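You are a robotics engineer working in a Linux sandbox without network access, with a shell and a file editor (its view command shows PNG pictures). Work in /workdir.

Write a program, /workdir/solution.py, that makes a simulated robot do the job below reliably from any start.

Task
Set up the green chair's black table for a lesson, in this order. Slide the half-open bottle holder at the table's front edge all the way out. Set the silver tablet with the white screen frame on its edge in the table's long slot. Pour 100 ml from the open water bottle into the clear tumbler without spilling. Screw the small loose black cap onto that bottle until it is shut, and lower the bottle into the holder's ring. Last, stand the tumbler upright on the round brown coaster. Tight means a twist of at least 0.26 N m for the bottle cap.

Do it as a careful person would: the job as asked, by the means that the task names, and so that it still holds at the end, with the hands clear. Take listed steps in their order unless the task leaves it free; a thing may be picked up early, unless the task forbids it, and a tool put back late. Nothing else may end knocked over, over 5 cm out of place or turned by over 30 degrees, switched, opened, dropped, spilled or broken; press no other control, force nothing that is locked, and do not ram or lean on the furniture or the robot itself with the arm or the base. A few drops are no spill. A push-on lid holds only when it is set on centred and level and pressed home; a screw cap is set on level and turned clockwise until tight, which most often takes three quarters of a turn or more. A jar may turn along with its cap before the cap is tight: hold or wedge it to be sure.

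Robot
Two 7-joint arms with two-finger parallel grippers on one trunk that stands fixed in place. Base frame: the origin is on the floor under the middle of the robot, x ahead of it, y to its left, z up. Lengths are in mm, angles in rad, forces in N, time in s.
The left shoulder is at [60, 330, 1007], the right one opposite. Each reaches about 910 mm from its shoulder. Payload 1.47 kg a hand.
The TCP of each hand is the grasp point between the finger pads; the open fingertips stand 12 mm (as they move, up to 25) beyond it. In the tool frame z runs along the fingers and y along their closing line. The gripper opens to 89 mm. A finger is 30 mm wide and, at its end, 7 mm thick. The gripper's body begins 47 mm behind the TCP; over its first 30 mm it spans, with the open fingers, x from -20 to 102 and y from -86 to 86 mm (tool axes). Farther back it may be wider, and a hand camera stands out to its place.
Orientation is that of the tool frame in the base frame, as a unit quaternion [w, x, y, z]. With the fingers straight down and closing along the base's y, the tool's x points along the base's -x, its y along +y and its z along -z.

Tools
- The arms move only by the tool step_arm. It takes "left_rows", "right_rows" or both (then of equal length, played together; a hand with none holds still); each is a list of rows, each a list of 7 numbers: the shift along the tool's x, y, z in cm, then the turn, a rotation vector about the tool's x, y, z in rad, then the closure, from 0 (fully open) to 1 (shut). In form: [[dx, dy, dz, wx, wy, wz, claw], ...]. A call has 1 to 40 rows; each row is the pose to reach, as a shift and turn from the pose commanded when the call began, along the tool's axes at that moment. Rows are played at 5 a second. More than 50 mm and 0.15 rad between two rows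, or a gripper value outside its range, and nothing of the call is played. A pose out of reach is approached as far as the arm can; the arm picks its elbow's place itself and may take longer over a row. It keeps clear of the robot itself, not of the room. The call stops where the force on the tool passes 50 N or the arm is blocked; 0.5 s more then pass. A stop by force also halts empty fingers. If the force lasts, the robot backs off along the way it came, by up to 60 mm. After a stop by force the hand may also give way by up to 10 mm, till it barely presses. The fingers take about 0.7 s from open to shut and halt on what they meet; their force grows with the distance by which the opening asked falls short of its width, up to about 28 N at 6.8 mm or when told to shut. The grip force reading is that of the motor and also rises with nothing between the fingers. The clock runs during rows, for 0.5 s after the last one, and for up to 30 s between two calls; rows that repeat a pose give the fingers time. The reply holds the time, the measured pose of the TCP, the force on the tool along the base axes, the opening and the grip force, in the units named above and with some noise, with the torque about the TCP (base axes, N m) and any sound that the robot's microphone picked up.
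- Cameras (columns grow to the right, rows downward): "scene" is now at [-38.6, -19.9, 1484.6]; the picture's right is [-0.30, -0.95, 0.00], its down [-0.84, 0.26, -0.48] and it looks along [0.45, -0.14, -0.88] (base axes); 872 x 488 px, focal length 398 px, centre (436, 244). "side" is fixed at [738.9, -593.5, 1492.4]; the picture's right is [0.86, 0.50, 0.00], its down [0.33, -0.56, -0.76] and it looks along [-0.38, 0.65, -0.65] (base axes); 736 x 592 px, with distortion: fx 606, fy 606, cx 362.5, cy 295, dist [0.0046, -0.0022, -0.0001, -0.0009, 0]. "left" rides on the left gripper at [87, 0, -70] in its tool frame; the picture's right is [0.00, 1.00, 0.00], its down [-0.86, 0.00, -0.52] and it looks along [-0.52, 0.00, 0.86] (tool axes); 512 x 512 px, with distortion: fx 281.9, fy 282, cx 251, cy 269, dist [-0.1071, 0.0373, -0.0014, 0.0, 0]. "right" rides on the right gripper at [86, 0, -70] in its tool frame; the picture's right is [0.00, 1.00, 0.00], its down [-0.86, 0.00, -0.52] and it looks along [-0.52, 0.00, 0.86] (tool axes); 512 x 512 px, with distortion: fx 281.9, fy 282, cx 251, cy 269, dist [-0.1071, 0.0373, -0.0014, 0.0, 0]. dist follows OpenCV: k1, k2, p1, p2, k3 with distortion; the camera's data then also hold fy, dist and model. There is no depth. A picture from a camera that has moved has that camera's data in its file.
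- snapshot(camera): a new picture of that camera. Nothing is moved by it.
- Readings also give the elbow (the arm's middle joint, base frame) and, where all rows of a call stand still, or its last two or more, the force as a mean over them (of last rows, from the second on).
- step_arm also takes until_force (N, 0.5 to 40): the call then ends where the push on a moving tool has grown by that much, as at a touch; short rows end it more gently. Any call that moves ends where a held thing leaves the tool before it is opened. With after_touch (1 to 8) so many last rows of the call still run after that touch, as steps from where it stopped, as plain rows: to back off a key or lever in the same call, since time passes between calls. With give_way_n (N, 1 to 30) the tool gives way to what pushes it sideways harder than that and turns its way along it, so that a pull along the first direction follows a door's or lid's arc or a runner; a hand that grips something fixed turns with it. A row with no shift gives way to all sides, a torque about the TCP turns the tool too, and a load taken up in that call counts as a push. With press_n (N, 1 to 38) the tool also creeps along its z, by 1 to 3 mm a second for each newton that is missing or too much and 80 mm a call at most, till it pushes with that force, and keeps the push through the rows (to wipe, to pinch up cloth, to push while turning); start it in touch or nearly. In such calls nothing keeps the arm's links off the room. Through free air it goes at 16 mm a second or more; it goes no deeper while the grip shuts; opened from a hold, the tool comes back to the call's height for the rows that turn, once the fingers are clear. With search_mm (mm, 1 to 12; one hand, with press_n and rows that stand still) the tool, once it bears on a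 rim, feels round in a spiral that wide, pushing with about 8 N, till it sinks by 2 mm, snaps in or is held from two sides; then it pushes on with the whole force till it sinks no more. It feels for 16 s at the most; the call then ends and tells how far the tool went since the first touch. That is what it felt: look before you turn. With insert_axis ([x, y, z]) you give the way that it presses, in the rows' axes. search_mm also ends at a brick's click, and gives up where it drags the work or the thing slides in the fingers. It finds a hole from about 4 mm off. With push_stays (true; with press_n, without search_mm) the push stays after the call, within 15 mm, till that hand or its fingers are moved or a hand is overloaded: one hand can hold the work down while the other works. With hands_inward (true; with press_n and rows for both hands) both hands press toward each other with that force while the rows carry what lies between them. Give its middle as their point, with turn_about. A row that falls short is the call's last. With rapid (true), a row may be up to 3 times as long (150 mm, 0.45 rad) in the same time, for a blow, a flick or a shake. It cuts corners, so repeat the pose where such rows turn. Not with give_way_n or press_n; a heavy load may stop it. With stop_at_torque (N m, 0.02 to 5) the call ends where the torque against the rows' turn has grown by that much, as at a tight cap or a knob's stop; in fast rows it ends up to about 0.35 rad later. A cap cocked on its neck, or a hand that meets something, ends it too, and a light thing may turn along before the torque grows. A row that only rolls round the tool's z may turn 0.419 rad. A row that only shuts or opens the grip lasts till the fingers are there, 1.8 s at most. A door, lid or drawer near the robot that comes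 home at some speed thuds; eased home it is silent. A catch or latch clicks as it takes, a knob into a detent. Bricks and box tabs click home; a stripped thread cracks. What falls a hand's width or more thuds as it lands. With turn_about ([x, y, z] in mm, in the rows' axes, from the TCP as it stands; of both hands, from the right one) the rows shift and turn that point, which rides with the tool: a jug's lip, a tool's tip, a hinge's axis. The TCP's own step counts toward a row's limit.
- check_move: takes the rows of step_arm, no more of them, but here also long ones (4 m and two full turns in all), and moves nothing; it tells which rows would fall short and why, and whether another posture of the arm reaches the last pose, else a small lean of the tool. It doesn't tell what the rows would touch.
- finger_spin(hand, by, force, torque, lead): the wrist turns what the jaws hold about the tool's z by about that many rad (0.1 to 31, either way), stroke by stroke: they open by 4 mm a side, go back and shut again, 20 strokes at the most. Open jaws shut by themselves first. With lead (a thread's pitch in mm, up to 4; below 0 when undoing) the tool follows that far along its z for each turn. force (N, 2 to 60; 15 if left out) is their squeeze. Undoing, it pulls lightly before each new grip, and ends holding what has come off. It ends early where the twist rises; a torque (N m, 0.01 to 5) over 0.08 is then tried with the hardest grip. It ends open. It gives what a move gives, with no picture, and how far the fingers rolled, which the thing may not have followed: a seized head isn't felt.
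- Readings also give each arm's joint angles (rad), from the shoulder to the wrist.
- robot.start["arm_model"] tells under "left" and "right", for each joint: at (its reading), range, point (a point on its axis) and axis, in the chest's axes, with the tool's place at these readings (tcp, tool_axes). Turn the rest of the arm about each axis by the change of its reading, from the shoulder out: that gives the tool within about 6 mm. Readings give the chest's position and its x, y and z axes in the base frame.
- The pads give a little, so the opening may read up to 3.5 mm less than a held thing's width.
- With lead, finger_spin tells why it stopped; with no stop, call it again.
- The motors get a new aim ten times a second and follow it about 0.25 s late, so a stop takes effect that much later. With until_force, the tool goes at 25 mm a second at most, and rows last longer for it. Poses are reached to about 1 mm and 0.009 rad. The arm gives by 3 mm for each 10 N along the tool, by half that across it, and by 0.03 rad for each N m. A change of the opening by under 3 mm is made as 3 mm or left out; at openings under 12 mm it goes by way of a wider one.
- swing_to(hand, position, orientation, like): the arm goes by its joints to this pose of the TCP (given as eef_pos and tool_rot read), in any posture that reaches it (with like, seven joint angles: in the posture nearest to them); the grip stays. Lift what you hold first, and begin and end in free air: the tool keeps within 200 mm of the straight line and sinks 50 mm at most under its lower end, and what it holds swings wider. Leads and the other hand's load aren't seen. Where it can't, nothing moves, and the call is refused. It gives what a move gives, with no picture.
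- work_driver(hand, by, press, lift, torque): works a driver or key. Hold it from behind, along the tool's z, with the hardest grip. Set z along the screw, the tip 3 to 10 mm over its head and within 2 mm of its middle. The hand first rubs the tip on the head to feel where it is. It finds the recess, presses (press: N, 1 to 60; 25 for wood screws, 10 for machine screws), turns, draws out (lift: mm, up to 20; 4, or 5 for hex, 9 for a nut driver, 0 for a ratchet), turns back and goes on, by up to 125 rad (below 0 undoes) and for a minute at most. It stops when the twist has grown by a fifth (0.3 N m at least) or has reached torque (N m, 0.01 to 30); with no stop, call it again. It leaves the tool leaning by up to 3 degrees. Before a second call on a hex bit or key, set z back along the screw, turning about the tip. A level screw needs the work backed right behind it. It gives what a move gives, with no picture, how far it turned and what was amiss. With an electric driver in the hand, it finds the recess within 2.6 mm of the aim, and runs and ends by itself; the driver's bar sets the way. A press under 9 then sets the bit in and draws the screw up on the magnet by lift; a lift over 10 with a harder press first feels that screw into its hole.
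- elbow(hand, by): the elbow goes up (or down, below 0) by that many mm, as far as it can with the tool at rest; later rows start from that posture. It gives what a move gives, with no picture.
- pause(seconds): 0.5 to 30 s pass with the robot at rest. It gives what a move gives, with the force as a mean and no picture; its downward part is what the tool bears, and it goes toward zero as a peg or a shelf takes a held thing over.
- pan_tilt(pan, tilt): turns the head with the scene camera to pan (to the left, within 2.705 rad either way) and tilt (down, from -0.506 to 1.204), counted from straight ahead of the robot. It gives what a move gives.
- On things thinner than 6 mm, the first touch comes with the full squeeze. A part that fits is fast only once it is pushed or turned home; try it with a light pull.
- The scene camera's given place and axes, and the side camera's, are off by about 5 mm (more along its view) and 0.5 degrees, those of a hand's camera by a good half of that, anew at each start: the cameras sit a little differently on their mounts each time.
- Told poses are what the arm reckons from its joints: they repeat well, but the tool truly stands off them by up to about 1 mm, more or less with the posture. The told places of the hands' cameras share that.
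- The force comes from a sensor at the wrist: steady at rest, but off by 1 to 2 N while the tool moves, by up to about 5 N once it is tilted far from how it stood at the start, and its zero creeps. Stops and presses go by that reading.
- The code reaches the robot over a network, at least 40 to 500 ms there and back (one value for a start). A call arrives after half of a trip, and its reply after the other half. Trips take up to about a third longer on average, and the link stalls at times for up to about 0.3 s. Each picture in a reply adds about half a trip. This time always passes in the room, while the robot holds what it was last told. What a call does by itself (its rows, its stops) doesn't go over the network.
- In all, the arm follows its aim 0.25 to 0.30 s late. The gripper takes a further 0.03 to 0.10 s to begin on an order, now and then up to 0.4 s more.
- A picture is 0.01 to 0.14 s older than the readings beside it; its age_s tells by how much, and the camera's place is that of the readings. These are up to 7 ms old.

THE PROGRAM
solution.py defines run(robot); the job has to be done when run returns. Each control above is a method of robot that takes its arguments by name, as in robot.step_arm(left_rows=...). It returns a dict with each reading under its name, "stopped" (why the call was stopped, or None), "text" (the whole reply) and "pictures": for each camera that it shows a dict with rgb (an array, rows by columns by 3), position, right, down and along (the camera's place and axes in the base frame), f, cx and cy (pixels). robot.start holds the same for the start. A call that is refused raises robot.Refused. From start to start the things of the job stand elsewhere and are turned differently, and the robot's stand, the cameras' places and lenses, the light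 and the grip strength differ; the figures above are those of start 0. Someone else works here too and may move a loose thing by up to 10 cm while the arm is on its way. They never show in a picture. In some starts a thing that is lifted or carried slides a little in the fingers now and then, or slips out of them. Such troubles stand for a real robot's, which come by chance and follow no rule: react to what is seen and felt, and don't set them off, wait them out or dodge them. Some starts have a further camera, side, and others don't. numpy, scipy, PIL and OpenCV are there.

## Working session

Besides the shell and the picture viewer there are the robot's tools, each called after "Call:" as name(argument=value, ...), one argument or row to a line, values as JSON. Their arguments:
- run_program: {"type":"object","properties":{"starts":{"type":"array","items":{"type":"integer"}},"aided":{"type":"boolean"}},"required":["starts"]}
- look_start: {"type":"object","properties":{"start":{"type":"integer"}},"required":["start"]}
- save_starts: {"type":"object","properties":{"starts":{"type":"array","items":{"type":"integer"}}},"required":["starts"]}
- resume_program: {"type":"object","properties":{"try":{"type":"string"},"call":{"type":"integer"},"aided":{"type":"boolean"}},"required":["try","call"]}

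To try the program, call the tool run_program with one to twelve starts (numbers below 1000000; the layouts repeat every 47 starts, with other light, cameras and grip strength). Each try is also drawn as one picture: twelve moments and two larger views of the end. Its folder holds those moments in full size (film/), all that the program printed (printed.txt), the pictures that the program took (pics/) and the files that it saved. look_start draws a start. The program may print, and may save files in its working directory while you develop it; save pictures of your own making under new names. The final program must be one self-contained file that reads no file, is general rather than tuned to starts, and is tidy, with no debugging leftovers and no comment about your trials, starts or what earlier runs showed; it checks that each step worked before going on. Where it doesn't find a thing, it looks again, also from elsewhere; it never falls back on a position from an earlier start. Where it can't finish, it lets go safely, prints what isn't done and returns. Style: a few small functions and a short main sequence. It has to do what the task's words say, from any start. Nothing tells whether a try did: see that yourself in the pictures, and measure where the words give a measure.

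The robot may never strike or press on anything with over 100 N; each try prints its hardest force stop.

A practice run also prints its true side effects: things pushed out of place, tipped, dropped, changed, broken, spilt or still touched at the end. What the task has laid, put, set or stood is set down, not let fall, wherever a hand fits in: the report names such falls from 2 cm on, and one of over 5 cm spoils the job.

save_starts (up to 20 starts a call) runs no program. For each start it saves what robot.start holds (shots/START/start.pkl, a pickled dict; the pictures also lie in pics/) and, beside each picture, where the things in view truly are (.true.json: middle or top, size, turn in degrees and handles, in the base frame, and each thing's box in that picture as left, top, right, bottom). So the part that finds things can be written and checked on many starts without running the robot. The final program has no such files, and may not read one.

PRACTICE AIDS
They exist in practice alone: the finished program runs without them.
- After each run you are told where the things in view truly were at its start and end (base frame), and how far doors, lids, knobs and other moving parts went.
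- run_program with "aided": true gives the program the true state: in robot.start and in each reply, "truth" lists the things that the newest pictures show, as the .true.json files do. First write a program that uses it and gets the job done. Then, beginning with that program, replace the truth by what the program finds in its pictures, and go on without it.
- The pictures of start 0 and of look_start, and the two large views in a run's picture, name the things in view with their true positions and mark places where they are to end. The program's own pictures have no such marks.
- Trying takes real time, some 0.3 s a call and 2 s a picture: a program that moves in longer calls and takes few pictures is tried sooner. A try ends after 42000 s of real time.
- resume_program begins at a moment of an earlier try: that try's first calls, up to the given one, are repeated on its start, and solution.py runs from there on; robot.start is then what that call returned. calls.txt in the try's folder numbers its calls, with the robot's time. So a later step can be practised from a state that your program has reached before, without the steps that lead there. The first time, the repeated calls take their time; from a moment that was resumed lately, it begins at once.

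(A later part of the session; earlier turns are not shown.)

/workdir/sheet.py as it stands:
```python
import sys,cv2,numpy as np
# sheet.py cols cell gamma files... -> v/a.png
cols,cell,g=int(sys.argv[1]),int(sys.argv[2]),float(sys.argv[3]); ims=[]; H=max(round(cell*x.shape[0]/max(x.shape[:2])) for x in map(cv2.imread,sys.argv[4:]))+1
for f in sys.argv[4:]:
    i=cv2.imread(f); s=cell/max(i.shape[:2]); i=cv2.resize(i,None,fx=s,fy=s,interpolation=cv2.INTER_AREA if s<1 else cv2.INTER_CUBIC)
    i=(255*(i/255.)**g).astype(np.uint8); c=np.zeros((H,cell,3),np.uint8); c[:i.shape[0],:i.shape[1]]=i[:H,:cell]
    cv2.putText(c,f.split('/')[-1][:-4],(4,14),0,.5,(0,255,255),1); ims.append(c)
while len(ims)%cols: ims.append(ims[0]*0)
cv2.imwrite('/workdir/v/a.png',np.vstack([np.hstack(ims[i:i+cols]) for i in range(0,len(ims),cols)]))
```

Call:
run_program(
  starts=[202,112,236,237,238,239,241,244,245,246,247,252],
  aided=true,
)

```text
start 202: the program ran to its end; ended at 498 s after 294 calls; force stops 0; side effects: none; picture: runs/038_start202/film.png
truly, at the start (base frame, mm): green chair bottle holder middle [351.0, 164.0, 759.0], slid to 60.0 (shut 0.0, open 102.0); tablet middle [502.0, -170.0, 775.0], turned -180.0 degrees; green chair tablet slot top [365.0, -85.0, 757.0], turned -89.0 degrees; water bottle middle [529.0, 5.0, 857.0], turned -90.0 degrees; tumbler middle [645.0, 168.0, 816.0], turned -107.0 degrees; green chair bottle holder ring top [326.0, 164.0, 710.0], turned -89.0 degrees; coaster middle [644.0, -35.0, 773.0], turned -26.0 degrees; bottle cap middle [520.0, 150.0, 777.0], turned -90.0 degrees; green chair holder stirrup middle [344.0, 164.0, 724.0], turned to -37.1 degrees (shut -90.0, open 0.0); green chair table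 middle [548.0, -21.0, 761.0], turned to -0.0 degrees (shut 0.0, open 268.0)
truly, at the end (base frame, mm): green chair bottle holder middle [309.0, 162.0, 759.0], slid to 102.0 (shut 0.0, open 102.0); tablet middle [369.0, -132.0, 826.0], turned -11.0 degrees; green chair tablet slot top [365.0, -86.0, 757.0], turned -88.0 degrees; water bottle middle [286.0, 164.0, 797.0], turned 43.0 degrees; tumbler middle [644.0, -33.0, 822.0], turned -107.0 degrees; green chair bottle holder ring top [285.0, 162.0, 710.0], turned -88.0 degrees; coaster middle [645.0, -35.0, 773.0], turned -26.0 degrees; bottle cap middle [286.0, 164.0, 880.0], turned -86.0 degrees
truly, parts that move: green chair bottle holder slides from 0 (shut) to 102 (open) mm: 60 at the start, 60 to 102 on the way, 102 at the end; green chair holder stirrup turns from -90 (shut) to 0 (open) degrees: -37.1 at the start, -37.1 to 0 on the way, -0 at the end; green chair table turns from 0 (shut) to 268 (open) degrees: -0 at the start, -0 to -0 on the way, -0 at the end; green chair table bracket turns from 0 (shut) to -100 (open) degrees: 0 at the start, 0 to 0.1 on the way, 0.1 at the end; silver tablet power button slides from 0 (shut) to 0 (open) mm: -0 at the start, -0 to -0 on the way, -0 at the end; green chair swing arm turns from 0 (shut) to -75 (open) degrees: 0 at the start, 0 to 0 on the way, 0 at the end
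The tumbler holds about 101 ml.

start 112: the program ran to its end; ended at 548 s after 271 calls; force stops 0; side effects: none; picture: runs/038_start112/film.png
truly, at the start (base frame, mm): green chair bottle holder middle [351.0, 214.0, 759.0], slid to 60.0 (shut 0.0, open 102.0); tablet middle [501.0, -120.0, 776.0], turned -180.0 degrees; green chair tablet slot top [364.0, -35.0, 757.0], turned -89.0 degrees; water bottle middle [515.0, 110.0, 857.0], turned -103.0 degrees; tumbler middle [623.0, 227.0, 816.0], turned -167.0 degrees; green chair bottle holder ring top [326.0, 214.0, 710.0], turned -89.0 degrees; coaster middle [599.0, -50.0, 773.0], turned 5.0 degrees; bottle cap middle [520.0, 200.0, 777.0], turned -90.0 degrees; green chair holder stirrup middle [344.0, 214.0, 724.0], turned to -37.1 degrees (shut -90.0, open 0.0)
truly, at the end (base frame, mm): green chair bottle holder middle [309.0, 213.0, 759.0], slid to 102.0 (shut 0.0, open 102.0); tablet middle [369.0, -79.0, 826.0], turned -9.0 degrees; green chair tablet slot top [365.0, -35.0, 757.0], turned -89.0 degrees; water bottle middle [283.0, 215.0, 797.0], turned 34.0 degrees; tumbler middle [589.0, -79.0, 822.0], turned -167.0 degrees; green chair bottle holder ring top [285.0, 212.0, 710.0], turned -89.0 degrees; coaster middle [591.0, -79.0, 773.0], turned 26.0 degrees; bottle cap middle [283.0, 215.0, 880.0], turned -123.0 degrees
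truly, parts that move: green chair bottle holder slides from 0 (shut) to 102 (open) mm: 60 at the start, 60 to 102 on the way, 102 at the end; green chair holder stirrup turns from -90 (shut) to 0 (open) degrees: -37.1 at the start, -37.1 to 0 on the way, -0 at the end; green chair table turns from 0 (shut) to 268 (open) degrees: -0 at the start, -0 to -0 on the way, -0 at the end; green chair table bracket turns from 0 (shut) to -100 (open) degrees: 0 at the start, 0 to 0.1 on the way, 0.1 at the end; silver tablet power button slides from 0 (shut) to 0 (open) mm: -0 at the start, -0 to -0 on the way, -0 at the end; silver tablet volume down button slides from 0 (shut) to 0 (open) mm: -0 at the start, -0 to -0 on the way, -0 at the end; silver tablet volume up button slides from 0 (shut) to 0 (open) mm: -0 at the start, -0 to -0 on the way, -0 at the end
The tumbler holds about 95 ml.

start 236: the program ran to its end; ended at 522 s after 279 calls; force stops 0; side effects: none; picture: runs/038_start236/film.png
truly, at the start (base frame, mm): green chair bottle holder middle [301.0, 114.0, 759.0], slid to 60.0 (shut 0.0, open 102.0); tablet middle [450.0, -220.0, 775.0], turned -179.0 degrees; green chair tablet slot top [314.0, -135.0, 757.0], turned -89.0 degrees; water bottle middle [479.0, 15.0, 857.0], turned -162.0 degrees; tumbler middle [649.0, -63.0, 816.0], turned 117.0 degrees; green chair bottle holder ring top [276.0, 114.0, 710.0], turned -89.0 degrees; coaster middle [639.0, -280.0, 773.0], turned 80.0 degrees; bottle cap middle [470.0, 100.0, 777.0], turned -90.0 degrees; green chair holder stirrup middle [294.0, 114.0, 724.0], turned to -37.1 degrees (shut -90.0, open 0.0); green chair table middle [498.0, -71.0, 761.0], turned to -0.0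 degrees (shut 0.0, open 268.0); green chair table bracket middle [597.0, 107.0, 741.0], turned to 0.0 degrees (shut 0.0, open -100.0)
truly, at the end (base frame, mm): green chair bottle holder middle [258.0, 111.0, 759.0], slid to 102.0 (shut 0.0, open 102.0); tablet middle [319.0, -181.0, 826.0], turned -8.0 degrees; green chair tablet slot top [315.0, -136.0, 757.0], turned -88.0 degrees; water bottle middle [232.0, 112.0, 797.0], turned -35.0 degrees; tumbler middle [641.0, -279.0, 822.0], turned 117.0 degrees; green chair bottle holder ring top [234.0, 111.0, 710.0], turned -88.0 degrees; coaster middle [640.0, -281.0, 773.0], turned 80.0 degrees; bottle cap middle [232.0, 112.0, 880.0], turned -178.0 degrees
truly, parts that move: green chair bottle holder slides from 0 (shut) to 102 (open) mm: 60 at the start, 60 to 102 on the way, 102 at the end; green chair holder stirrup turns from -90 (shut) to 0 (open) degrees: -37.1 at the start, -37.1 to 0 on the way, -0 at the end; green chair table turns from 0 (shut) to 268 (open) degrees: -0 at the start, -0 to -0 on the way, -0 at the end; green chair table bracket turns from 0 (shut) to -100 (open) degrees: 0 at the start, 0 to 0.1 on the way, 0.1 at the end; silver tablet power button slides from 0 (shut) to 0 (open) mm: -0 at the start, -0 to -0 on the way, -0 at the end; green chair swing arm turns from 0 (shut) to -75 (open) degrees: 0.1 at the start, 0.1 to 0.1 on the way, 0.1 at the end
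The tumbler holds about 100 ml.

start 237: the program ran to its end; ended at 503 s after 290 calls; force stops 0; side effects: none; picture: runs/038_start237/film.png
truly, at the start (base frame, mm): green chair bottle holder middle [401.0, 114.0, 759.0], slid to 60.0 (shut 0.0, open 102.0); tablet middle [552.0, -220.0, 775.0], turned -180.0 degrees; green chair tablet slot top [415.0, -135.0, 757.0], turned -89.0 degrees; water bottle middle [595.0, 2.0, 857.0], turned -113.0 degrees; tumbler middle [705.0, 45.0, 816.0], turned -12.0 degrees; green chair bottle holder ring top [376.0, 113.0, 710.0], turned -89.0 degrees; coaster middle [704.0, -219.0, 773.0], turned 13.0 degrees; green chair holder stirrup middle [394.0, 114.0, 724.0], turned to -37.1 degrees (shut -90.0, open 0.0); bottle cap middle [570.0, 100.0, 777.0], turned -90.0 degrees
truly, at the end (base frame, mm): green chair bottle holder middle [359.0, 113.0, 759.0], slid to 102.0 (shut 0.0, open 102.0); tablet middle [417.0, -180.0, 826.0], turned -13.0 degrees; green chair tablet slot top [415.0, -135.0, 757.0], turned -89.0 degrees; water bottle middle [334.0, 114.0, 797.0], turned 3.0 degrees; tumbler middle [705.0, 45.0, 816.0], turned -12.0 degrees; coaster middle [705.0, -219.0, 773.0], turned 13.0 degrees; bottle cap middle [333.0, 114.0, 880.0], turned 105.0 degrees
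truly, parts that move: green chair bottle holder slides from 0 (shut) to 102 (open) mm: 60 at the start, 60 to 102 on the way, 102 at the end; green chair holder stirrup turns from -90 (shut) to 0 (open) degrees: -37.1 at the start, -37.1 to 0 on the way, -0 at the end; green chair table turns from 0 (shut) to 268 (open) degrees: -0 at the start, -0 to -0 on the way, -0 at the end; green chair table bracket turns from 0 (shut) to -100 (open) degrees: 0 at the start, 0 to 0.1 on the way, 0.1 at the end; silver tablet power button slides from 0 (shut) to 0 (open) mm: -0 at the start, -0 to -0 on the way, -0 at the end
The tumbler holds about 99 ml.
Could not stand the tumbler on the coaster: the tumbler is no longer where it was.
Could not stand the tumbler on the coaster: the tumbler is no longer where it was.
Could not stand the tumbler on the coaster: the tumbler is no longer where it was.
Could not stand the tumbler on the coaster: the tumbler is no longer where it was.
Not done stand the tumbler on the coaster

start 238: the program ran to its end; ended at 536 s after 277 calls; force stops 0; side effects: none; picture: runs/038_start238/film.png
truly, at the start (base frame, mm): green chair bottle holder middle [351.0, 164.0, 759.0], slid to 60.0 (shut 0.0, open 102.0); tablet middle [502.0, -170.0, 775.0], turned -180.0 degrees; green chair tablet slot top [365.0, -85.0, 757.0], turned -89.0 degrees; water bottle middle [550.0, 67.0, 857.0], turned 34.0 degrees; tumbler middle [671.0, 205.0, 816.0], turned -54.0 degrees; green chair bottle holder ring top [326.0, 163.0, 710.0], turned -89.0 degrees; coaster middle [684.0, -145.0, 773.0], turned 155.0 degrees; bottle cap middle [520.0, 150.0, 777.0], turned -90.0 degrees; green chair holder stirrup middle [344.0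, 164.0, 724.0], turned to -37.1 degrees (shut -90.0, open 0.0)
truly, at the end (base frame, mm): green chair bottle holder middle [309.0, 162.0, 759.0], slid to 102.0 (shut 0.0, open 102.0); tablet middle [370.0, -130.0, 826.0], turned -9.0 degrees; green chair tablet slot top [365.0, -86.0, 757.0], turned -88.0 degrees; water bottle middle [284.0, 162.0, 797.0], turned 167.0 degrees; tumbler middle [685.0, -143.0, 822.0], turned -53.0 degrees; green chair bottle holder ring top [284.0, 161.0, 710.0], turned -88.0 degrees; coaster middle [684.0, -145.0, 773.0], turned 155.0 degrees; bottle cap middle [284.0, 162.0, 880.0], turned -147.0 degrees
truly, parts that move: green chair bottle holder slides from 0 (shut) to 102 (open) mm: 60 at the start, 60 to 102 on the way, 102 at the end; green chair holder stirrup turns from -90 (shut) to 0 (open) degrees: -37.1 at the start, -37.1 to 0 on the way, -0 at the end; green chair table turns from 0 (shut) to 268 (open) degrees: -0 at the start, -0 to -0 on the way, -0 at the end; green chair table bracket turns from 0 (shut) to -100 (open) degrees: 0 at the start, 0 to 0.1 on the way, 0.1 at the end; silver tablet power button slides from 0 (shut) to 0 (open) mm: -0 at the start, -0 to -0 on the way, -0 at the end; green chair swing arm turns from 0 (shut) to -75 (open) degrees: 0 at the start, 0 to 0 on the way, 0 at the end
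The tumbler holds about 99 ml.

start 239: the program ran to its end; ended at 504 s after 283 calls; force stops 0; side effects: none; picture: runs/038_start239/film.png
truly, at the start (base frame, mm): green chair bottle holder middle [351.0, 114.0, 759.0], slid to 60.0 (shut 0.0, open 102.0); tablet middle [502.0, -220.0, 775.0], turned -180.0 degrees; green chair tablet slot top [365.0, -135.0, 757.0], turned -89.0 degrees; water bottle middle [555.0, 22.0, 857.0], turned 135.0 degrees; tumbler middle [689.0, -19.0, 816.0], turned 104.0 degrees; green chair bottle holder ring top [326.0, 113.0, 710.0], turned -89.0 degrees; coaster middle [666.0, -254.0, 773.0], turned -125.0 degrees; green chair table middle [548.0, -71.0, 761.0], turned to -0.0 degrees (shut 0.0, open 268.0); bottle cap middle [520.0, 100.0, 777.0], turned -90.0 degrees; green chair holder stirrup middle [344.0, 114.0, 724.0], turned to -37.1 degrees (shut -90.0, open 0.0)
truly, at the end (base frame, mm): green chair bottle holder middle [309.0, 112.0, 759.0], slid to 101.9 (shut 0.0, open 102.0); tablet middle [368.0, -179.0, 826.0], turned -8.0 degrees; green chair tablet slot top [365.0, -135.0, 757.0], turned -88.0 degrees; water bottle middle [286.0, 114.0, 797.0], turned -88.0 degrees; tumbler middle [666.0, -253.0, 822.0], turned 108.0 degrees; green chair bottle holder ring top [285.0, 112.0, 710.0], turned -88.0 degrees; coaster middle [667.0, -255.0, 773.0], turned -124.0 degrees; bottle cap middle [286.0, 114.0, 880.0], turned 177.0 degrees
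truly, parts that move: green chair bottle holder slides from 0 (shut) to 102 (open) mm: 60 at the start, 60 to 102 on the way, 101.9 at the end; green chair table turns from 0 (shut) to 268 (open) degrees: -0 at the start, -0 to -0 on the way, -0 at the end; green chair holder stirrup turns from -90 (shut) to 0 (open) degrees: -37.1 at the start, -37.1 to 0 on the way, -0.1 at the end; green chair table bracket turns from 0 (shut) to -100 (open) degrees: 0 at the start, 0 to 0.1 on the way, 0.1 at the end; silver tablet power button slides from 0 (shut) to 0 (open) mm: -0 at the start, -0 to -0 on the way, -0 at the end
The tumbler holds about 100 ml.

start 241: the program ran to its end; ended at 270 s after 154 calls; force stops 0; side effects: none; picture: runs/038_start241/film.png
truly, at the start (base frame, mm): green chair bottle holder middle [401.0, 164.0, 759.0], slid to 60.0 (shut 0.0, open 102.0); tablet middle [550.0, -170.0, 775.0], turned -179.0 degrees; green chair tablet slot top [414.0, -85.0, 757.0], turned -89.0 degrees; water bottle middle [607.0, 37.0, 857.0], turned 177.0 degrees; tumbler middle [743.0, 47.0, 816.0], turned -153.0 degrees; green chair bottle holder ring top [376.0, 164.0, 710.0], turned -89.0 degrees; coaster middle [670.0, -183.0, 773.0], turned -77.0 degrees; bottle cap middle [570.0, 150.0, 777.0], turned -90.0 degrees; green chair holder stirrup middle [394.0, 164.0, 724.0], turned to -37.1 degrees (shut -90.0, open 0.0)
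truly, at the end (base frame, mm): green chair bottle holder middle [359.0, 164.0, 759.0], slid to 102.0 (shut 0.0, open 102.0); tablet middle [551.0, -212.0, 775.0], turned -178.0 degrees; green chair tablet slot top [414.0, -84.0, 757.0], turned -89.0 degrees; water bottle middle [607.0, 37.0, 857.0], turned 177.0 degrees; tumbler middle [743.0, 47.0, 816.0], turned -153.0 degrees; green chair bottle holder ring top [335.0, 163.0, 710.0], turned -89.0 degrees; coaster middle [670.0, -183.0, 773.0], turned -77.0 degrees
truly, parts that move: green chair bottle holder slides from 0 (shut) to 102 (open) mm: 60 at the start, 60 to 102 on the way, 102 at the end; green chair holder stirrup turns from -90 (shut) to 0 (open) degrees: -37.1 at the start, -37.1 to 0 on the way, -0 at the end; green chair table turns from 0 (shut) to 268 (open) degrees: -0 at the start, -0 to 0.6 on the way, -0 at the end; green chair table bracket turns from 0 (shut) to -100 (open) degrees: 0 at the start, 0 to 0 on the way, 0 at the end
Could not stand the tablet in the slot: the tablet is not between the fingers.
Could not stand the tablet in the slot: the tablet is not between the fingers.
Could not stand the tablet in the slot: the tablet is not between the fingers.
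Could not stand the tablet in the slot: the tablet is not between the fingers.
Not done stand the tablet in the slot

start 244: the program ran to its end; ended at 749 s after 402 calls; force stops 0; side effects: none; picture: runs/038_start244/film.png
truly, at the start (base frame, mm): green chair bottle holder middle [401.0, 164.0, 759.0], slid to 60.0 (shut 0.0, open 102.0); tablet middle [552.0, -170.0, 775.0], turned -180.0 degrees; green chair tablet slot top [415.0, -85.0, 757.0], turned -89.0 degrees; water bottle middle [608.0, 66.0, 857.0], turned -78.0 degrees; tumbler middle [736.0, 51.0, 816.0], turned -131.0 degrees; green chair bottle holder ring top [376.0, 163.0, 710.0], turned -89.0 degrees; coaster middle [735.0, -242.0, 773.0], turned 0.0 degrees; green chair holder stirrup middle [394.0, 164.0, 724.0], turned to -37.1 degrees (shut -90.0, open 0.0); bottle cap middle [570.0, 150.0, 777.0], turned -90.0 degrees; green chair table middle [598.0, -21.0, 761.0], turned to -0.0 degrees (shut 0.0, open 268.0)
truly, at the end (base frame, mm): green chair bottle holder middle [359.0, 164.0, 759.0], slid to 102.0 (shut 0.0, open 102.0); tablet middle [417.0, -128.0, 826.0], turned -13.0 degrees; green chair tablet slot top [415.0, -84.0, 757.0], turned -89.0 degrees; water bottle middle [334.0, 166.0, 797.0], turned 46.0 degrees; tumbler middle [738.0, 52.0, 816.0], turned -132.0 degrees; green chair bottle holder ring top [335.0, 164.0, 710.0], turned -89.0 degrees; coaster middle [735.0, -241.0, 773.0], turned 0.0 degrees; bottle cap middle [334.0, 166.0, 880.0], turned 177.0 degrees
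truly, parts that move: green chair bottle holder slides from 0 (shut) to 102 (open) mm: 60 at the start, 59.9 to 102 on the way, 102 at the end; green chair holder stirrup turns from -90 (shut) to 0 (open) degrees: -37.1 at the start, -37.1 to 0 on the way, -0 at the end; green chair table turns from 0 (shut) to 268 (open) degrees: -0 at the start, -0 to -0 on the way, -0 at the end; green chair table bracket turns from 0 (shut) to -100 (open) degrees: 0 at the start, 0 to 0.1 on the way, 0.1 at the end; silver tablet power button slides from 0 (shut) to 0 (open) mm: -0 at the start, -0 to -0 on the way, -0 at the end
Could not slide the holder out: the fingers missed the ring.
The tumbler holds about 99 ml.
Could not stand the tumbler on the coaster: the coaster is no longer where it was.
Could not stand the tumbler on the coaster: the coaster is no longer where it was.
Could not stand the tumbler on the coaster: the coaster is no longer where it was.
Could not stand the tumbler on the coaster: the coaster is no longer where it was.
Not done stand the tumbler on the coaster

start 245: the program ran to its end; ended at 321 s after 184 calls; force stops 0; side effects: none; picture: runs/038_start245/film.png
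truly, at the start (base frame, mm): green chair bottle holder middle [301.0, 164.0, 759.0], slid to 60.0 (shut 0.0, open 102.0); tablet middle [450.0, -170.0, 775.0], turned -179.0 degrees; green chair tablet slot top [314.0, -85.0, 757.0], turned -89.0 degrees; water bottle middle [480.0, 44.0, 857.0], turned 168.0 degrees; tumbler middle [640.0, 3.0, 816.0], turned 93.0 degrees; green chair bottle holder ring top [276.0, 164.0, 710.0], turned -89.0 degrees; coaster middle [574.0, -151.0, 773.0], turned 73.0 degrees; bottle cap middle [470.0, 150.0, 777.0], turned -90.0 degrees; green chair holder stirrup middle [294.0, 164.0, 724.0], turned to -37.1 degrees (shut -90.0, open 0.0); green chair table middle [498.0, -21.0, 761.0], turned to -0.0 degrees (shut 0.0, open 268.0)
truly, at the end (base frame, mm): green chair bottle holder middle [259.0, 162.0, 759.0], slid to 102.0 (shut 0.0, open 102.0); tablet middle [319.0, -129.0, 826.0], turned -12.0 degrees; green chair tablet slot top [315.0, -85.0, 757.0], turned -88.0 degrees; water bottle middle [481.0, 44.0, 857.0], turned 168.0 degrees; tumbler middle [558.0, 87.0, 816.0], turned 33.0 degrees; green chair bottle holder ring top [234.0, 162.0, 710.0], turned -88.0 degrees; coaster middle [574.0, -151.0, 773.0], turned 73.0 degrees
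truly, parts that move: green chair bottle holder slides from 0 (shut) to 102 (open) mm: 60 at the start, 60 to 102 on the way, 102 at the end; green chair holder stirrup turns from -90 (shut) to 0 (open) degrees: -37.1 at the start, -37.1 to 0 on the way, -0 at the end; green chair table turns from 0 (shut) to 268 (open) degrees: -0 at the start, -0 to -0 on the way, -0 at the end; green chair table bracket turns from 0 (shut) to -100 (open) degrees: 0 at the start, 0 to 0.1 on the way, 0.1 at the end; silver tablet power button slides from 0 (shut) to 0 (open) mm: -0 at the start, -0 to -0 on the way, -0 at the end; green chair swing arm turns from 0 (shut) to -75 (open) degrees: 0 at the start, 0 to 0 on the way, 0 at the end
Could not pour the water: the tumbler is no longer where it was.
Could not pour the water: the right hand finds no room.
Could not pour the water: the right hand finds no room.
Could not pour the water: the right hand finds no room.
Not done pour the water

start 246: the program ran to its end; ended at 514 s after 288 calls; force stops 0; side effects: none; picture: runs/038_start246/film.png
truly, at the start (base frame, mm): green chair bottle holder middle [301.0, 114.0, 759.0], slid to 60.0 (shut 0.0, open 102.0); tablet middle [452.0, -220.0, 775.0], turned -180.0 degrees; green chair tablet slot top [315.0, -135.0, 757.0], turned -89.0 degrees; water bottle middle [487.0, -7.0, 857.0], turned 41.0 degrees; tumbler middle [639.0, 152.0, 816.0], turned 71.0 degrees; green chair bottle holder ring top [276.0, 114.0, 710.0], turned -89.0 degrees; coaster middle [597.0, -208.0, 773.0], turned -25.0 degrees; bottle cap middle [470.0, 100.0, 777.0], turned -90.0 degrees; green chair holder stirrup middle [294.0, 114.0, 724.0], turned to -37.1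 degrees (shut -90.0, open 0.0); green chair table middle [498.0, -71.0, 761.0], turned to -0.0 degrees (shut 0.0, open 268.0)
truly, at the end (base frame, mm): green chair bottle holder middle [259.0, 112.0, 759.0], slid to 102.0 (shut 0.0, open 102.0); tablet middle [319.0, -179.0, 826.0], turned -9.0 degrees; green chair tablet slot top [315.0, -136.0, 757.0], turned -88.0 degrees; water bottle middle [233.0, 114.0, 797.0], turned -175.0 degrees; tumbler middle [596.0, -207.0, 822.0], turned 72.0 degrees; green chair bottle holder ring top [234.0, 111.0, 710.0], turned -88.0 degrees; coaster middle [598.0, -208.0, 773.0], turned -25.0 degrees; bottle cap middle [233.0, 114.0, 880.0], turned -177.0 degrees
truly, parts that move: green chair bottle holder slides from 0 (shut) to 102 (open) mm: 60 at the start, 60 to 102 on the way, 102 at the end; green chair holder stirrup turns from -90 (shut) to 0 (open) degrees: -37.1 at the start, -37.1 to 0 on the way, -0 at the end; green chair table turns from 0 (shut) to 268 (open) degrees: -0 at the start, -0 to -0 on the way, -0 at the end; silver tablet power button slides from 0 (shut) to 0 (open) mm: -0 at the start, -0 to -0 on the way, -0 at the end; green chair table bracket turns from 0 (shut) to -100 (open) degrees: 0.2 at the start, 0.2 to 0.2 on the way, 0.2 at the end; green chair swing arm turns from 0 (shut) to -75 (open) degrees: 0 at the start, 0 to 0 on the way, 0 at the end; silver tablet volume down button slides from 0 (shut) to 0 (open) mm: -0 at the start, -0 to -0 on the way, -0 at the end
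The tumbler holds about 103 ml.

start 247: the program ran to its end; ended at 633 s after 347 calls; force stops 0; side effects: none; picture: runs/038_start247/film.png
truly, at the start (base frame, mm): green chair bottle holder middle [351.0, 114.0, 759.0], slid to 60.0 (shut 0.0, open 102.0); tablet middle [502.0, -220.0, 775.0], turned -180.0 degrees; green chair tablet slot top [365.0, -135.0, 757.0], turned -89.0 degrees; water bottle middle [586.0, 1.0, 857.0], turned 72.0 degrees; tumbler middle [692.0, 158.0, 816.0], turned 68.0 degrees; green chair bottle holder ring top [326.0, 113.0, 710.0], turned -89.0 degrees; coaster middle [690.0, -159.0, 773.0], turned 150.0 degrees; bottle cap middle [520.0, 100.0, 777.0], turned -90.0 degrees; green chair holder stirrup middle [344.0, 114.0, 724.0], turned to -37.1 degrees (shut -90.0, open 0.0)
truly, at the end (base frame, mm): green chair bottle holder middle [309.0, 111.0, 759.0], slid to 101.9 (shut 0.0, open 102.0); tablet middle [370.0, -181.0, 826.0], turned -10.0 degrees; green chair tablet slot top [366.0, -137.0, 757.0], turned -88.0 degrees; water bottle middle [282.0, 110.0, 797.0], turned -160.0 degrees; tumbler middle [690.0, -156.0, 822.0], turned 61.0 degrees; green chair bottle holder ring top [285.0, 110.0, 710.0], turned -88.0 degrees; coaster middle [692.0, -159.0, 773.0], turned 151.0 degrees; bottle cap middle [282.0, 110.0, 880.0], turned -174.0 degrees
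truly, parts that move: green chair bottle holder slides from 0 (shut) to 102 (open) mm: 60 at the start, 60 to 102 on the way, 101.9 at the end; green chair holder stirrup turns from -90 (shut) to 0 (open) degrees: -37.1 at the start, -37.1 to 0 on the way, -0 at the end; green chair table turns from 0 (shut) to 268 (open) degrees: -0 at the start, -0 to -0 on the way, -0 at the end; green chair table bracket turns from 0 (shut) to -100 (open) degrees: 0 at the start, 0 to 0.3 on the way, 0.3 at the end; silver tablet power button slides from 0 (shut) to 0 (open) mm: -0 at the start, -0 to -0 on the way, -0 at the end; green chair swing arm turns from 0 (shut) to -75 (open) degrees: 0 at the start, 0 to 0 on the way, 0 at the end
The tumbler holds about 98 ml.
Could not stand the tumbler on the coaster: the coaster is no longer where it was.
Could not stand the tumbler on the coaster: the coaster is no longer where it was.

start 252: the program ran to its end; ended at 490 s after 274 calls; force stops 0; side effects: none; picture: runs/038_start252/film.png
truly, at the start (base frame, mm): green chair bottle holder middle [351.0, 114.0, 759.0], slid to 60.0 (shut 0.0, open 102.0); tablet middle [500.0, -220.0, 775.0], turned -179.0 degrees; green chair tablet slot top [364.0, -135.0, 757.0], turned -89.0 degrees; water bottle middle [523.0, -6.0, 857.0], turned -25.0 degrees; tumbler middle [637.0, 18.0, 816.0], turned 136.0 degrees; green chair bottle holder ring top [326.0, 114.0, 710.0], turned -89.0 degrees; coaster middle [657.0, -194.0, 773.0], turned 29.0 degrees; bottle cap middle [520.0, 100.0, 777.0], turned -90.0 degrees; green chair holder stirrup middle [344.0, 114.0, 724.0], turned to -37.1 degrees (shut -90.0, open 0.0)
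truly, at the end (base frame, mm): green chair bottle holder middle [309.0, 112.0, 759.0], slid to 102.0 (shut 0.0, open 102.0); tablet middle [367.0, -179.0, 826.0], turned -9.0 degrees; green chair tablet slot top [365.0, -136.0, 757.0], turned -88.0 degrees; water bottle middle [287.0, 112.0, 797.0], turned 95.0 degrees; tumbler middle [653.0, -194.0, 822.0], turned 136.0 degrees; green chair bottle holder ring top [284.0, 112.0, 710.0], turned -88.0 degrees; coaster middle [658.0, -195.0, 773.0], turned 29.0 degrees; bottle cap middle [287.0, 112.0, 880.0], turned 116.0 degrees
truly, parts that move: green chair bottle holder slides from 0 (shut) to 102 (open) mm: 60 at the start, 60 to 102 on the way, 102 at the end; green chair holder stirrup turns from -90 (shut) to 0 (open) degrees: -37.1 at the start, -37.1 to 0 on the way, -0 at the end; green chair table turns from 0 (shut) to 268 (open) degrees: -0 at the start, -0 to -0 on the way, -0 at the end; green chair table bracket turns from 0 (shut) to -100 (open) degrees: 0 at the start, 0 to 0.1 on the way, 0 at the end; silver tablet power button slides from 0 (shut) to 0 (open) mm: -0 at the start, -0 to -0 on the way, -0 at the end; silver tablet volume down button slides from 0 (shut) to 0 (open) mm: -0 at the start, -0 to -0 on the way, -0 at the end; silver tablet volume up button slides from 0 (shut) to 0 (open) mm: -0 at the start, -0 to -0 on the way, -0 at the end
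The tumbler holds about 97 ml.
```

```bash
cd /workdir; python anom.py 038
```

```text
start112 None 37.0 36.3 66.5 65.8 93.7 95.3 roll9.37 | #57 coaster [-10. -28. 0.] push_tablet/move
start202 None 57.5 55.8 82.7 83.4 101.5 100.6 roll8.95 | #199 water bottle [-2. 8. -2.] release/grip; #228 bottle cap [-2. -2. -8.] screw_cap_on/seat_cap
start236 None 39.8 39.1 62.2 63.0 86.8 88.5 98.9 99.8 roll8.86 | 
start237 None 66.4 65.5 87.6 85.1 90.2 88.5 91.9 91.9 98.9 98.9 roll9.05 | err table [-3.1, 5.4]; see tumbler r span 12 score 0.35/0.37 NO; Could not stand the tumbler on the coaster: the tumbler is no longer where it was.; see tumbler r span 12 score 0.34/0.37 NO; see tumbler r span 12 score 0.37/0.37 NO; Not done stand the tumbler on the coaster
start238 None 37.2 38.0 64.3 64.3 93.8 93.8 98.2 99.0 roll8.70 | #209 bottle cap [ 0. -1. -8.] screw_cap_on/seat_cap
start239 None 24.7 24.7 41.0 43.5 42.7 73.8 73.8 85.9 88.5 86.7 98.9 99.8 roll8.90 | 
start241  | err table [0.5, 6.5]; Could not stand the tablet in the slot: the tablet is not between the fingers.; Not done stand the tablet in the slot
start244 None 59.0 62.3 59.0 59.7 84.4 85.0 94.7 94.7 98.2 99.0 roll8.90 | err table [0.9, -33.0]; Could not slide the holder out: the fingers missed the ring.; err table [1.8, -25.7]; #222 bottle cap [ 0. -1. -8.] screw_cap_on/seat_cap; err tumbler [4.8, 3.2]; see coaster rs span 12 score 0.24/0.25 NO; Could not stand the tumbler on the coaster: the coaster is no longer where it was.; #287 tumbler [ 1. 1. -24.] put_back/feel; #324 tumbler [ 1. 0. -23.] put_back/feel; #361 tumbler [ 1. 0. -23.] put_back/feel; err tumbler [5.0, 3.7]; see coaster rs span 12 score 0.23/0.25 NO; #398 tumbler [ 0. 0. -24.] put_back/feel; Not done stand the tumbler on the coaster
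start245  | #124 tumbler [-87. 6. 0.] watch_tumbler/move; Could not pour the water: the tumbler is no longer where it was.; see tumbler l span 12 score 0.01/0.37 NO; Could not pour the water: the right hand finds no room.; Not done pour the water
start246 None 33.3 34.1 79.3 67.0 66.2 91.6 90.8 94.3 92.5 97.7 96.8 102.0 103.0 roll9.39 | #218 bottle cap [ 1. -2. -8.] screw_cap_on/seat_cap
start247 None None 90.2 89.4 97.2 98.0 roll9.16 | err table [-1.2, 4.8]; see coaster rs span 12 score 0.24/0.25 NO; Could not stand the tumbler on the coaster: the coaster is no longer where it was.; #271 tumbler [ 0. 0. -22.] put_back/feel; #308 tumbler [ 1. 0. -18.] put_back/feel
start252 None 62.4 61.5 85.7 85.8 97.8 97.0 roll8.69 | err tumbler [1.9, 8.5]; err coaster [-1.9, 4.6]
```

```bash
cd /workdir; cat dv.py; echo == 241; cut -c1-190 runs/038_start241/log.txt | sed 's/ q\[[^]]*\]//' | grep -v -E 'travel/swing|withdraw' | sed -n '1,75p'
```

```text
# dev helper: R=Run('027_start0'); R.view(call) -> prog.View ; R.truth(call); R.file(call)
import pickle,glob,json,cv2,numpy as np,sys
import prog
np.set_printoptions(suppress=True,linewidth=200,precision=1)
def load(f):
    j=json.load(open(f[:-4]+'.json')); 
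    from lib0 import load_pic
    return load_pic(f)
class Run:
    def __init__(s,name):
        s.d=glob.glob(f'/workdir/runs/{name}*')[0]; p=pickle.load(open(s.d+'/pics.pkl','rb')); s.mounts=p['mounts']
        fs=[f for f in sorted(glob.glob(s.d+'/pics/*.png')) if not f.split('/')[-1].startswith('000')]
        fs=fs[len(fs)-len(p['pics']):]
        s.p={n:(f,c,T) for (n,c,T),f in zip(p['pics'],fs)}
    def file(s,n): return s.p[n][0]
    def truth(s,n): return s.p[n][2]
    def view(s,n): f,c,T=s.p[n]; return prog.View(c,load(f),s.mounts[c])
if __name__=='__main__':   # python dv.py RUN cols cell gamma call...
    import subprocess; R=Run(sys.argv[1]); subprocess.run(['python','/workdir/sheet.py',*sys.argv[2:5],*[R.file(int(n)) for n in sys.argv[5:]]])
== 241
== step 0 find the things at call 0
  see table slr span 450 score 0.70/0.45 ok [414.5 -78.5   1.2] err [0.5 6.5] true [414.0, -85.0, 757.0]
  see tablet slrrrr span 330 score 0.85/0.40 ok [ 551.7 -167.3    1. ] err [1.7 2.7]
  see bottle llll span 330 score 0.56/0.40 ok [608.   36.2   0. ] err [ 1.  -0.8]
  see tumbler llll span 330 score 0.74/0.40 ok [744.6  47.2   0. ] err [1.6 0.2]
  see cap llll span 330 score 0.71/0.40 ok [570.9 149.9   0. ] err [ 0.9 -0.1]
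  see coaster srrrrs span 330 score 0.89/0.40 ok [ 671.4 -181.2    0. ] err [1.4 1.8]
== step 1 slide the holder out at call 20
#23 39s slide_holder_out/grip r [354.3, 165.9, 1059.8] F [-0.1, 0.0, -0.2] w 0.0   
#24 41s slide_holder_out/move r [354.4, 166.4, 959.7] F [-0.1, -0.1, 0.2] w 0.0   
  see table r span 30 score 0.47/0.25 ok [414.3 -82.8   1.2] err [0.3 2.2]
  see ring r span 45 score 0.50/0.20 ok [375.9 164.4   0. ] err [-0.1  0.4]
#26 43s slide_holder_out/move r [359.1, 166.1, 810.7] F [0.0, 0.2, 0.0] w 0.0   
#27 46s slide_holder_out/feel r [358.4, 166.3, 768.6] F [0.0, 0.0, -0.1] w 0.0 {'until_force': 6}  
#28 48s slide_holder_out/move r [313.9, 164.6, 768.6] F [2.1, 0.0, -0.4] w 0.0   
#29 50s slide_holder_out/feel r [309.6, 164.2, 768.3] F [1.5, -1.0, 0.3] w 0.0 {'until_force': 4.5}  stopped in row 6 (right hand): 
#30 51s slide_holder_out/move r [317.4, 165.0, 768.0] F [0.1, -0.3, 0.0] w 0.0   
#31 54s slide_holder_out/move r [317.6, 165.0, 960.4] F [0.0, 0.2, -0.2] w 0.0   
  see table r span 30 score 0.60/0.25 ok [414.5 -83.3   1.4] err [0.5 1.7]
  see ring r span 45 score 0.90/0.20 ok [334.  164.1   0. ] err [0.  2.1]
== step 2 stand the tablet in the slot at call 34
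#36 62s overlook/grip r [507.4, -191.1, 1079.9] F [0.0, 0.0, 0.0] w 88.9   
  see table rs span 30 score 0.76/0.25 ok [415.8 -82.7   1.5] err [1.8 2.3]
  see tablet rs span 12 score 0.98/0.25 ok [ 551.6 -168.2    1.3] err [1.6 1.8]
  see coaster rs span 60 score 0.91/0.35 ok [ 670.7 -181.6    0. ] err [0.7 1.4]
  choose steady_table option 0/24 gap 56 (0.1s)
#40 67s steady_table/grip l [438.6, 187.7, 1059.8] F [0.2, -0.2, 0.1] w 0.0   
#41 70s steady_table/move l [438.8, 188.6, 808.8] F [0.1, 0.0, 0.2] w 0.0   
#42 72s steady_table/feel l [438.1, 188.2, 795.0] F [0.0, 0.1, 0.6] w 0.0 {'until_force': 3}  stopped in row 7 (left hand): 
#43 74s overhang_tablet/steady_table l [438.2, 188.1, 795.0] F [-2.9, 1.2, 7.1] w 0.0 {'press_n': 8}  
  choose push_tablet option 0/28 gap 12 (0.1s)
#45 78s push_tablet/grip r [548.3, -42.5, 1060.1] F [0.0, -0.1, -0.1] w 69.5   
  see tablet rs span 12 score 0.79/0.25 ok [ 550.8 -167.8    1.2] err [-0.2  2.2]
#48 80s approach/move r [547.6, -41.4, 963.5] F [-0.4, -0.2, 0.2] w 69.5   
  see tablet rs span 12 score 0.75/0.25 ok [ 550.6 -168.     1.2] err [-0.4  2. ]
#51 84s approach/move r [548.0, -41.6, 874.0] F [0.0, -0.1, 0.1] w 69.5   
  see tablet rs span 12 score 0.67/0.25 ok [ 550.1 -168.     1.2] err [-0.9  2. ]
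#54 87s approach/move r [547.1, -42.2, 814.0] F [0.1, -0.1, 0.2] w 69.5   
#55 90s push_tablet/feel r [547.6, -42.2, 789.5] F [-0.5, -0.3, 0.9] w 69.5 {'until_force': 3}  stopped in row 11 (right hand): 
#56 91s push_tablet/move r [547.3, -42.5, 791.8] F [0.0, -0.2, -0.1] w 69.5   
  TRUE #57 tablet moved [  1. -44.   0.] to [ 552. -214.  775.]
#57 94s push_tablet/move r [548.6, -91.8, 791.7] F [-0.1, 0.9, 0.9] w 69.5   
#61 102s overlook/grip r [508.9, -189.8, 1080.4] F [-0.2, -0.1, 0.0] w 88.9   
  see table rs span 30 score 0.68/0.25 ok [416.  -82.6   1.5] err [1.  2.4]
  see tablet rs span 12 score 0.97/0.25 ok [ 553.1 -212.4    1.4] err [1.1 1.6]
  see coaster rs span 60 score 0.91/0.35 ok [ 671.5 -181.7    0. ] err [0.5 1.3]
#66 112s overlook/grip l [496.9, 86.9, 1079.8] F [-0.1, -0.1, -0.5] w 88.9   
  see table ls span 30 score 0.71/0.25 ok [416.4 -82.5   1.4] err [1.4 2.5]
  see tablet l span 12 score 0.97/0.25 ok [ 553.3 -215.4    1.4] err [ 1.3 -1.4]
  choose stand_tablet option 0/3 gap 100 (0.1s)
#70 117s stand_tablet/grip r [557.5, -388.5, 1060.1] F [-0.1, -0.4, -0.1] w 43.6   
  see tablet ls span 12 score 0.96/0.25 ok [ 553.3 -212.2    1.2] err [1.3 1.8]
#73 122s approach/move r [556.5, -385.1, 774.7] F [-0.2, -0.7, -0.3] w 43.6   
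  see tablet ls span 12 score 0.95/0.25 ok [ 553.4 -212.1    1.3] err [1.4 1.9]
#76 124s approach/move r [556.4, -360.2, 775.3] F [0.3, -0.2, -0.3] w 43.6   
  see tablet ls span 12 score 0.95/0.25 ok [ 553.4 -212.3    1.2] err [1.4 1.7]
#79 126s approach/move r [555.5, -314.6, 774.4] F [-0.2, -0.5, -0.2] w 43.6   
#80 132s take/grip r [556.0, -315.6, 771.8] F [-2.3, -1.6, -15.0] w 23.5   
#81 134s take/grip r [556.2, -315.5, 771.9] F [0.2, -0.3, -0.5] w 88.9   
PRINT Could not stand the tablet in the slot: the tablet is not between the fingers.
  see table rs span 30 score 0.72/0.25 ok [416.5 -82.6   1.5] err [1.5 2.4]
  see tablet rs span 12 score 0.97/0.25 ok [ 553.4 -211.8    1.5] err [1.4 2.2]
  see coaster rs span 60 score 0.90/0.35 ok [ 672.  -181.4    0. ] err [1.  1.6]
  see table ls span 30 score 0.72/0.25 ok [416.6 -82.7   1.4] err [1.6 2.3]
  see tablet l span 12 score 0.97/0.25 ok [ 553.4 -215.3    1.4] err [ 1.4 -1.3]
  choose stand_tablet option 0/3 gap 100 (0.1s)
#93 160s stand_tablet/grip r [558.1, -388.1, 1060.0] F [0.1, -0.4, -0.3] w 44.0   
  see tablet ls span 12 score 0.96/0.25 ok [ 553.2 -211.7    1.4] err [1.2 2.3]
#96 164s approach/move r [556.6, -386.1, 774.7] F [0.0, -0.3, -0.4] w 44.0   
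  see tablet ls span 12 score 0.96/0.25 ok [ 553.2 -211.7    1.4] err [1.2 2.3]
#99 166s approach/move r [557.4, -360.4, 775.4] F [0.2, -0.4, -0.6] w 44.0   
  see tablet ls span 12 score 0.95/0.25 ok [ 553.3 -211.8    1.4] err [1.3 2.2]
#102 169s approach/move r [555.7, -314.3, 775.1] F [0.2, -0.7, -0.4] w 44.0   
#103 175s take/grip r [555.3, -315.5, 772.4] F [-2.0, -1.5, -15.2] w 23.5   
#104 177s take/grip r [555.6, -315.7, 773.0] F [-0.1, -0.4, -0.5] w 88.9   
```

```bash
cd /workdir; echo == 244; cut -c1-190 runs/038_start244/log.txt | sed 's/ q\[[^]]*\]//' | grep -v -E 'travel/swing|withdraw' | sed -n '1,32p'; echo ...;  cut -c1-190 runs/038_start244/log.txt | sed 's/ q\[[^]]*\]//' | grep -v -E 'travel/swing|withdraw' | sed -n '/step 6/,/PRINT/p'
```

```text
== 244
== step 0 find the things at call 0
  see table slr span 450 score 0.60/0.45 ok [412.5 -85.9   1.4] err [-2.5 -0.9]
  see tablet slrrrr span 330 score 0.89/0.40 ok [ 549.  -172.3   -0.1] err [-3.  -2.3]
  see bottle llll span 330 score 0.61/0.40 ok [607.7  66.9   0. ] err [-0.3  0.9]
  see tumbler llll span 330 score 0.64/0.40 ok [735.9  53.8   0. ] err [-0.1  2.8]
  see cap llll span 330 score 0.61/0.40 ok [568.9 151.6   0. ] err [-1.1  1.6]
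  see coaster srrrrs span 330 score 0.63/0.40 ok [ 734.3 -242.3    0. ] err [-0.7 -0.3]
== step 1 slide the holder out at call 20
#23 38s slide_holder_out/grip r [351.8, 163.7, 1060.2] F [-0.3, 0.4, 0.1] w 0.0   
#24 40s slide_holder_out/move r [352.8, 163.0, 959.5] F [0.0, -0.1, -0.4] w 0.0   
  see table r span 30 score 0.39/0.25 ok [ 415.9 -118.     1.4] err [  0.9 -33. ] true [415.0, -85.0, 757.0]
  see ring r span 45 score 0.51/0.20 ok [375.8 162.1   0. ] err [-0.2 -0.9]
#26 43s slide_holder_out/move r [358.7, 131.4, 810.1] F [-0.2, 0.2, -0.1] w 0.0   
#27 45s slide_holder_out/feel r [358.6, 132.8, 788.7] F [-0.2, 0.2, 0.7] w 0.0 {'until_force': 6}  stopped in row 7 (right hand): 
PRINT Could not slide the holder out: the fingers missed the ring.
#31 55s slide_holder_out/move r [355.7, 129.3, 960.8] F [0.0, 0.2, -0.1] w 0.0   
  see table r span 30 score 0.38/0.25 ok [414.6 -82.7   1.4] err [0.6 0.3]
  see ring r span 45 score 0.53/0.20 ok [375.6 165.    0. ] err [-1.4 -1. ]
#33 58s slide_holder_out/move r [357.8, 166.0, 810.7] F [-0.6, 0.4, 0.2] w 0.0   
#34 60s slide_holder_out/feel r [358.2, 165.5, 768.4] F [0.0, 0.1, 0.1] w 0.0 {'until_force': 6}  
#35 63s slide_holder_out/move r [313.9, 165.1, 768.4] F [2.2, 0.0, -0.3] w 0.0   
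#36 64s slide_holder_out/feel r [311.7, 164.7, 768.4] F [1.6, -0.7, -0.4] w 0.0 {'until_force': 4.5}  stopped in row 5 (right hand): 
#37 66s slide_holder_out/move r [320.1, 165.7, 768.5] F [0.2, 0.4, -0.3] w 0.0   
#38 68s slide_holder_out/move r [319.3, 165.2, 959.7] F [-0.3, 0.2, -0.4] w 0.0   
  see table r span 30 score 0.44/0.25 ok [ 415.8 -108.7    1.6] err [  1.8 -25.7] true [414.0, -83.0, 757.0]
  see ring r span 45 score 0.92/0.20 ok [334.2 164.2   0. ] err [0.2 0.2]
== step 2 stand the tablet in the slot at call 41
#43 77s overlook/grip r [508.7, -216.2, 1079.7] F [0.2, 0.3, -0.6] w 88.9   
  see table rs span 30 score 0.76/0.25 ok [414.3 -84.    1.4] err [ 0.3 -1. ]
  see tablet rs span 12 score 0.98/0.25 ok [ 551.7 -170.1    0.3] err [-0.3 -1.1]
  see coaster rs span 60 score 0.68/0.35 ok [ 733.7 -241.7    0. ] err [-0.3 -0.7]
  choose steady_table option 0/24 gap 55 (0.1s)
...
== step 6 stand the tumbler on the coaster at call 252
#255 456s overlook/grip l [525.1, 145.7, 1080.1] F [1.0, -0.4, 0.7] w 88.5   
  see table ls span 30 score 0.56/0.25 ok [414.2 -83.7   1.4] err [-0.8  0.3]
  see coaster l span 12 score 0.86/0.25 ok [ 733.7 -238.6    0. ] err [-1.3  2.4]
  see table ls span 30 score 0.56/0.25 ok [414.2 -83.5   1.5] err [-0.8  0.5]
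  see tumbler l span 12 score 0.63/0.25 ok [737.4  54.5   0. ] err [1.4 2.5]
  choose take_tumbler option 0/120 gap 94 (0.1s)
  see tumbler r span 12 score 0.46/0.25 ok [736.7  48.1   0. ] err [ 0.7 -3.9]
#264 470s approach/move r [679.9, -56.7, 844.5] F [2.2, -0.1, -0.5] w 88.9   
  see tumbler r span 12 score 0.47/0.25 ok [740.8  55.2   0. ] err [4.8 3.2]
#266 472s approach/move r [712.0, 3.0, 836.5] F [1.7, 0.1, 0.0] w 88.9   
  see tumbler r span 12 score 0.50/0.25 ok [738.2  54.2   0. ] err [2.2 2.2]
#268 475s approach/move r [737.8, 52.5, 828.1] F [2.0, -0.1, -0.9] w 88.9   
#269 477s take/grip r [737.8, 52.6, 828.4] F [2.2, -0.1, -0.7] w 77.5   
  TRUE #270 tumbler moved [-1.  1. 24.] to [736.  52. 840.]
#270 478s lift/move r [737.8, 52.9, 852.4] F [2.0, -0.1, -4.1] w 77.5   
  TRUE #271 tumbler moved [  1.   0. -11.] to [737.  52. 829.]
#271 480s check_aloft/feel r [738.3, 53.0, 841.6] F [2.4, 0.2, -4.5] w 77.5 {'until_force': 2.5}  
  TRUE #272 tumbler moved [-1.  0. 11.] to [736.  52. 840.]
#272 481s check_aloft/move r [737.1, 53.2, 852.3] F [1.9, -0.3, -4.5] w 77.5   
#273 482s carry/bear r [737.0, 52.8, 851.9] F [1.9, -0.2, -4.6] w 77.5 {'until_force': 3}  
  TRUE #274 tumbler moved [ -1. -78.   0.] to [735. -26. 839.]
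#274 485s carry/bear r [736.5, -25.0, 852.0] F [2.2, 0.1, -4.4] w 77.5 {'until_force': 3}  
  TRUE #275 tumbler moved [ -1. -78.   1.] to [ 734. -104.  840.]
#275 489s carry/bear r [735.2, -103.0, 852.0] F [2.1, 0.0, -4.4] w 77.5 {'until_force': 3}  
  TRUE #276 tumbler moved [ -1. -78.   0.] to [ 733. -182.  840.]
#276 493s carry/bear r [734.4, -181.2, 852.3] F [2.1, -0.1, -4.4] w 77.5 {'until_force': 3}  
  TRUE #277 tumbler moved [ -1. -58.   0.] to [ 732. -240.  840.]
#277 496s carry/bear r [732.8, -239.7, 852.2] F [2.4, -0.1, -4.5] w 77.5 {'until_force': 3}  
  see coaster rs span 12 score 0.24/0.25 NO [ 733.7 -238.6    0. ] err  true [735.0, -242.0, 773.0]
PRINT Could not stand the tumbler on the coaster: the coaster is no longer where it was.
```

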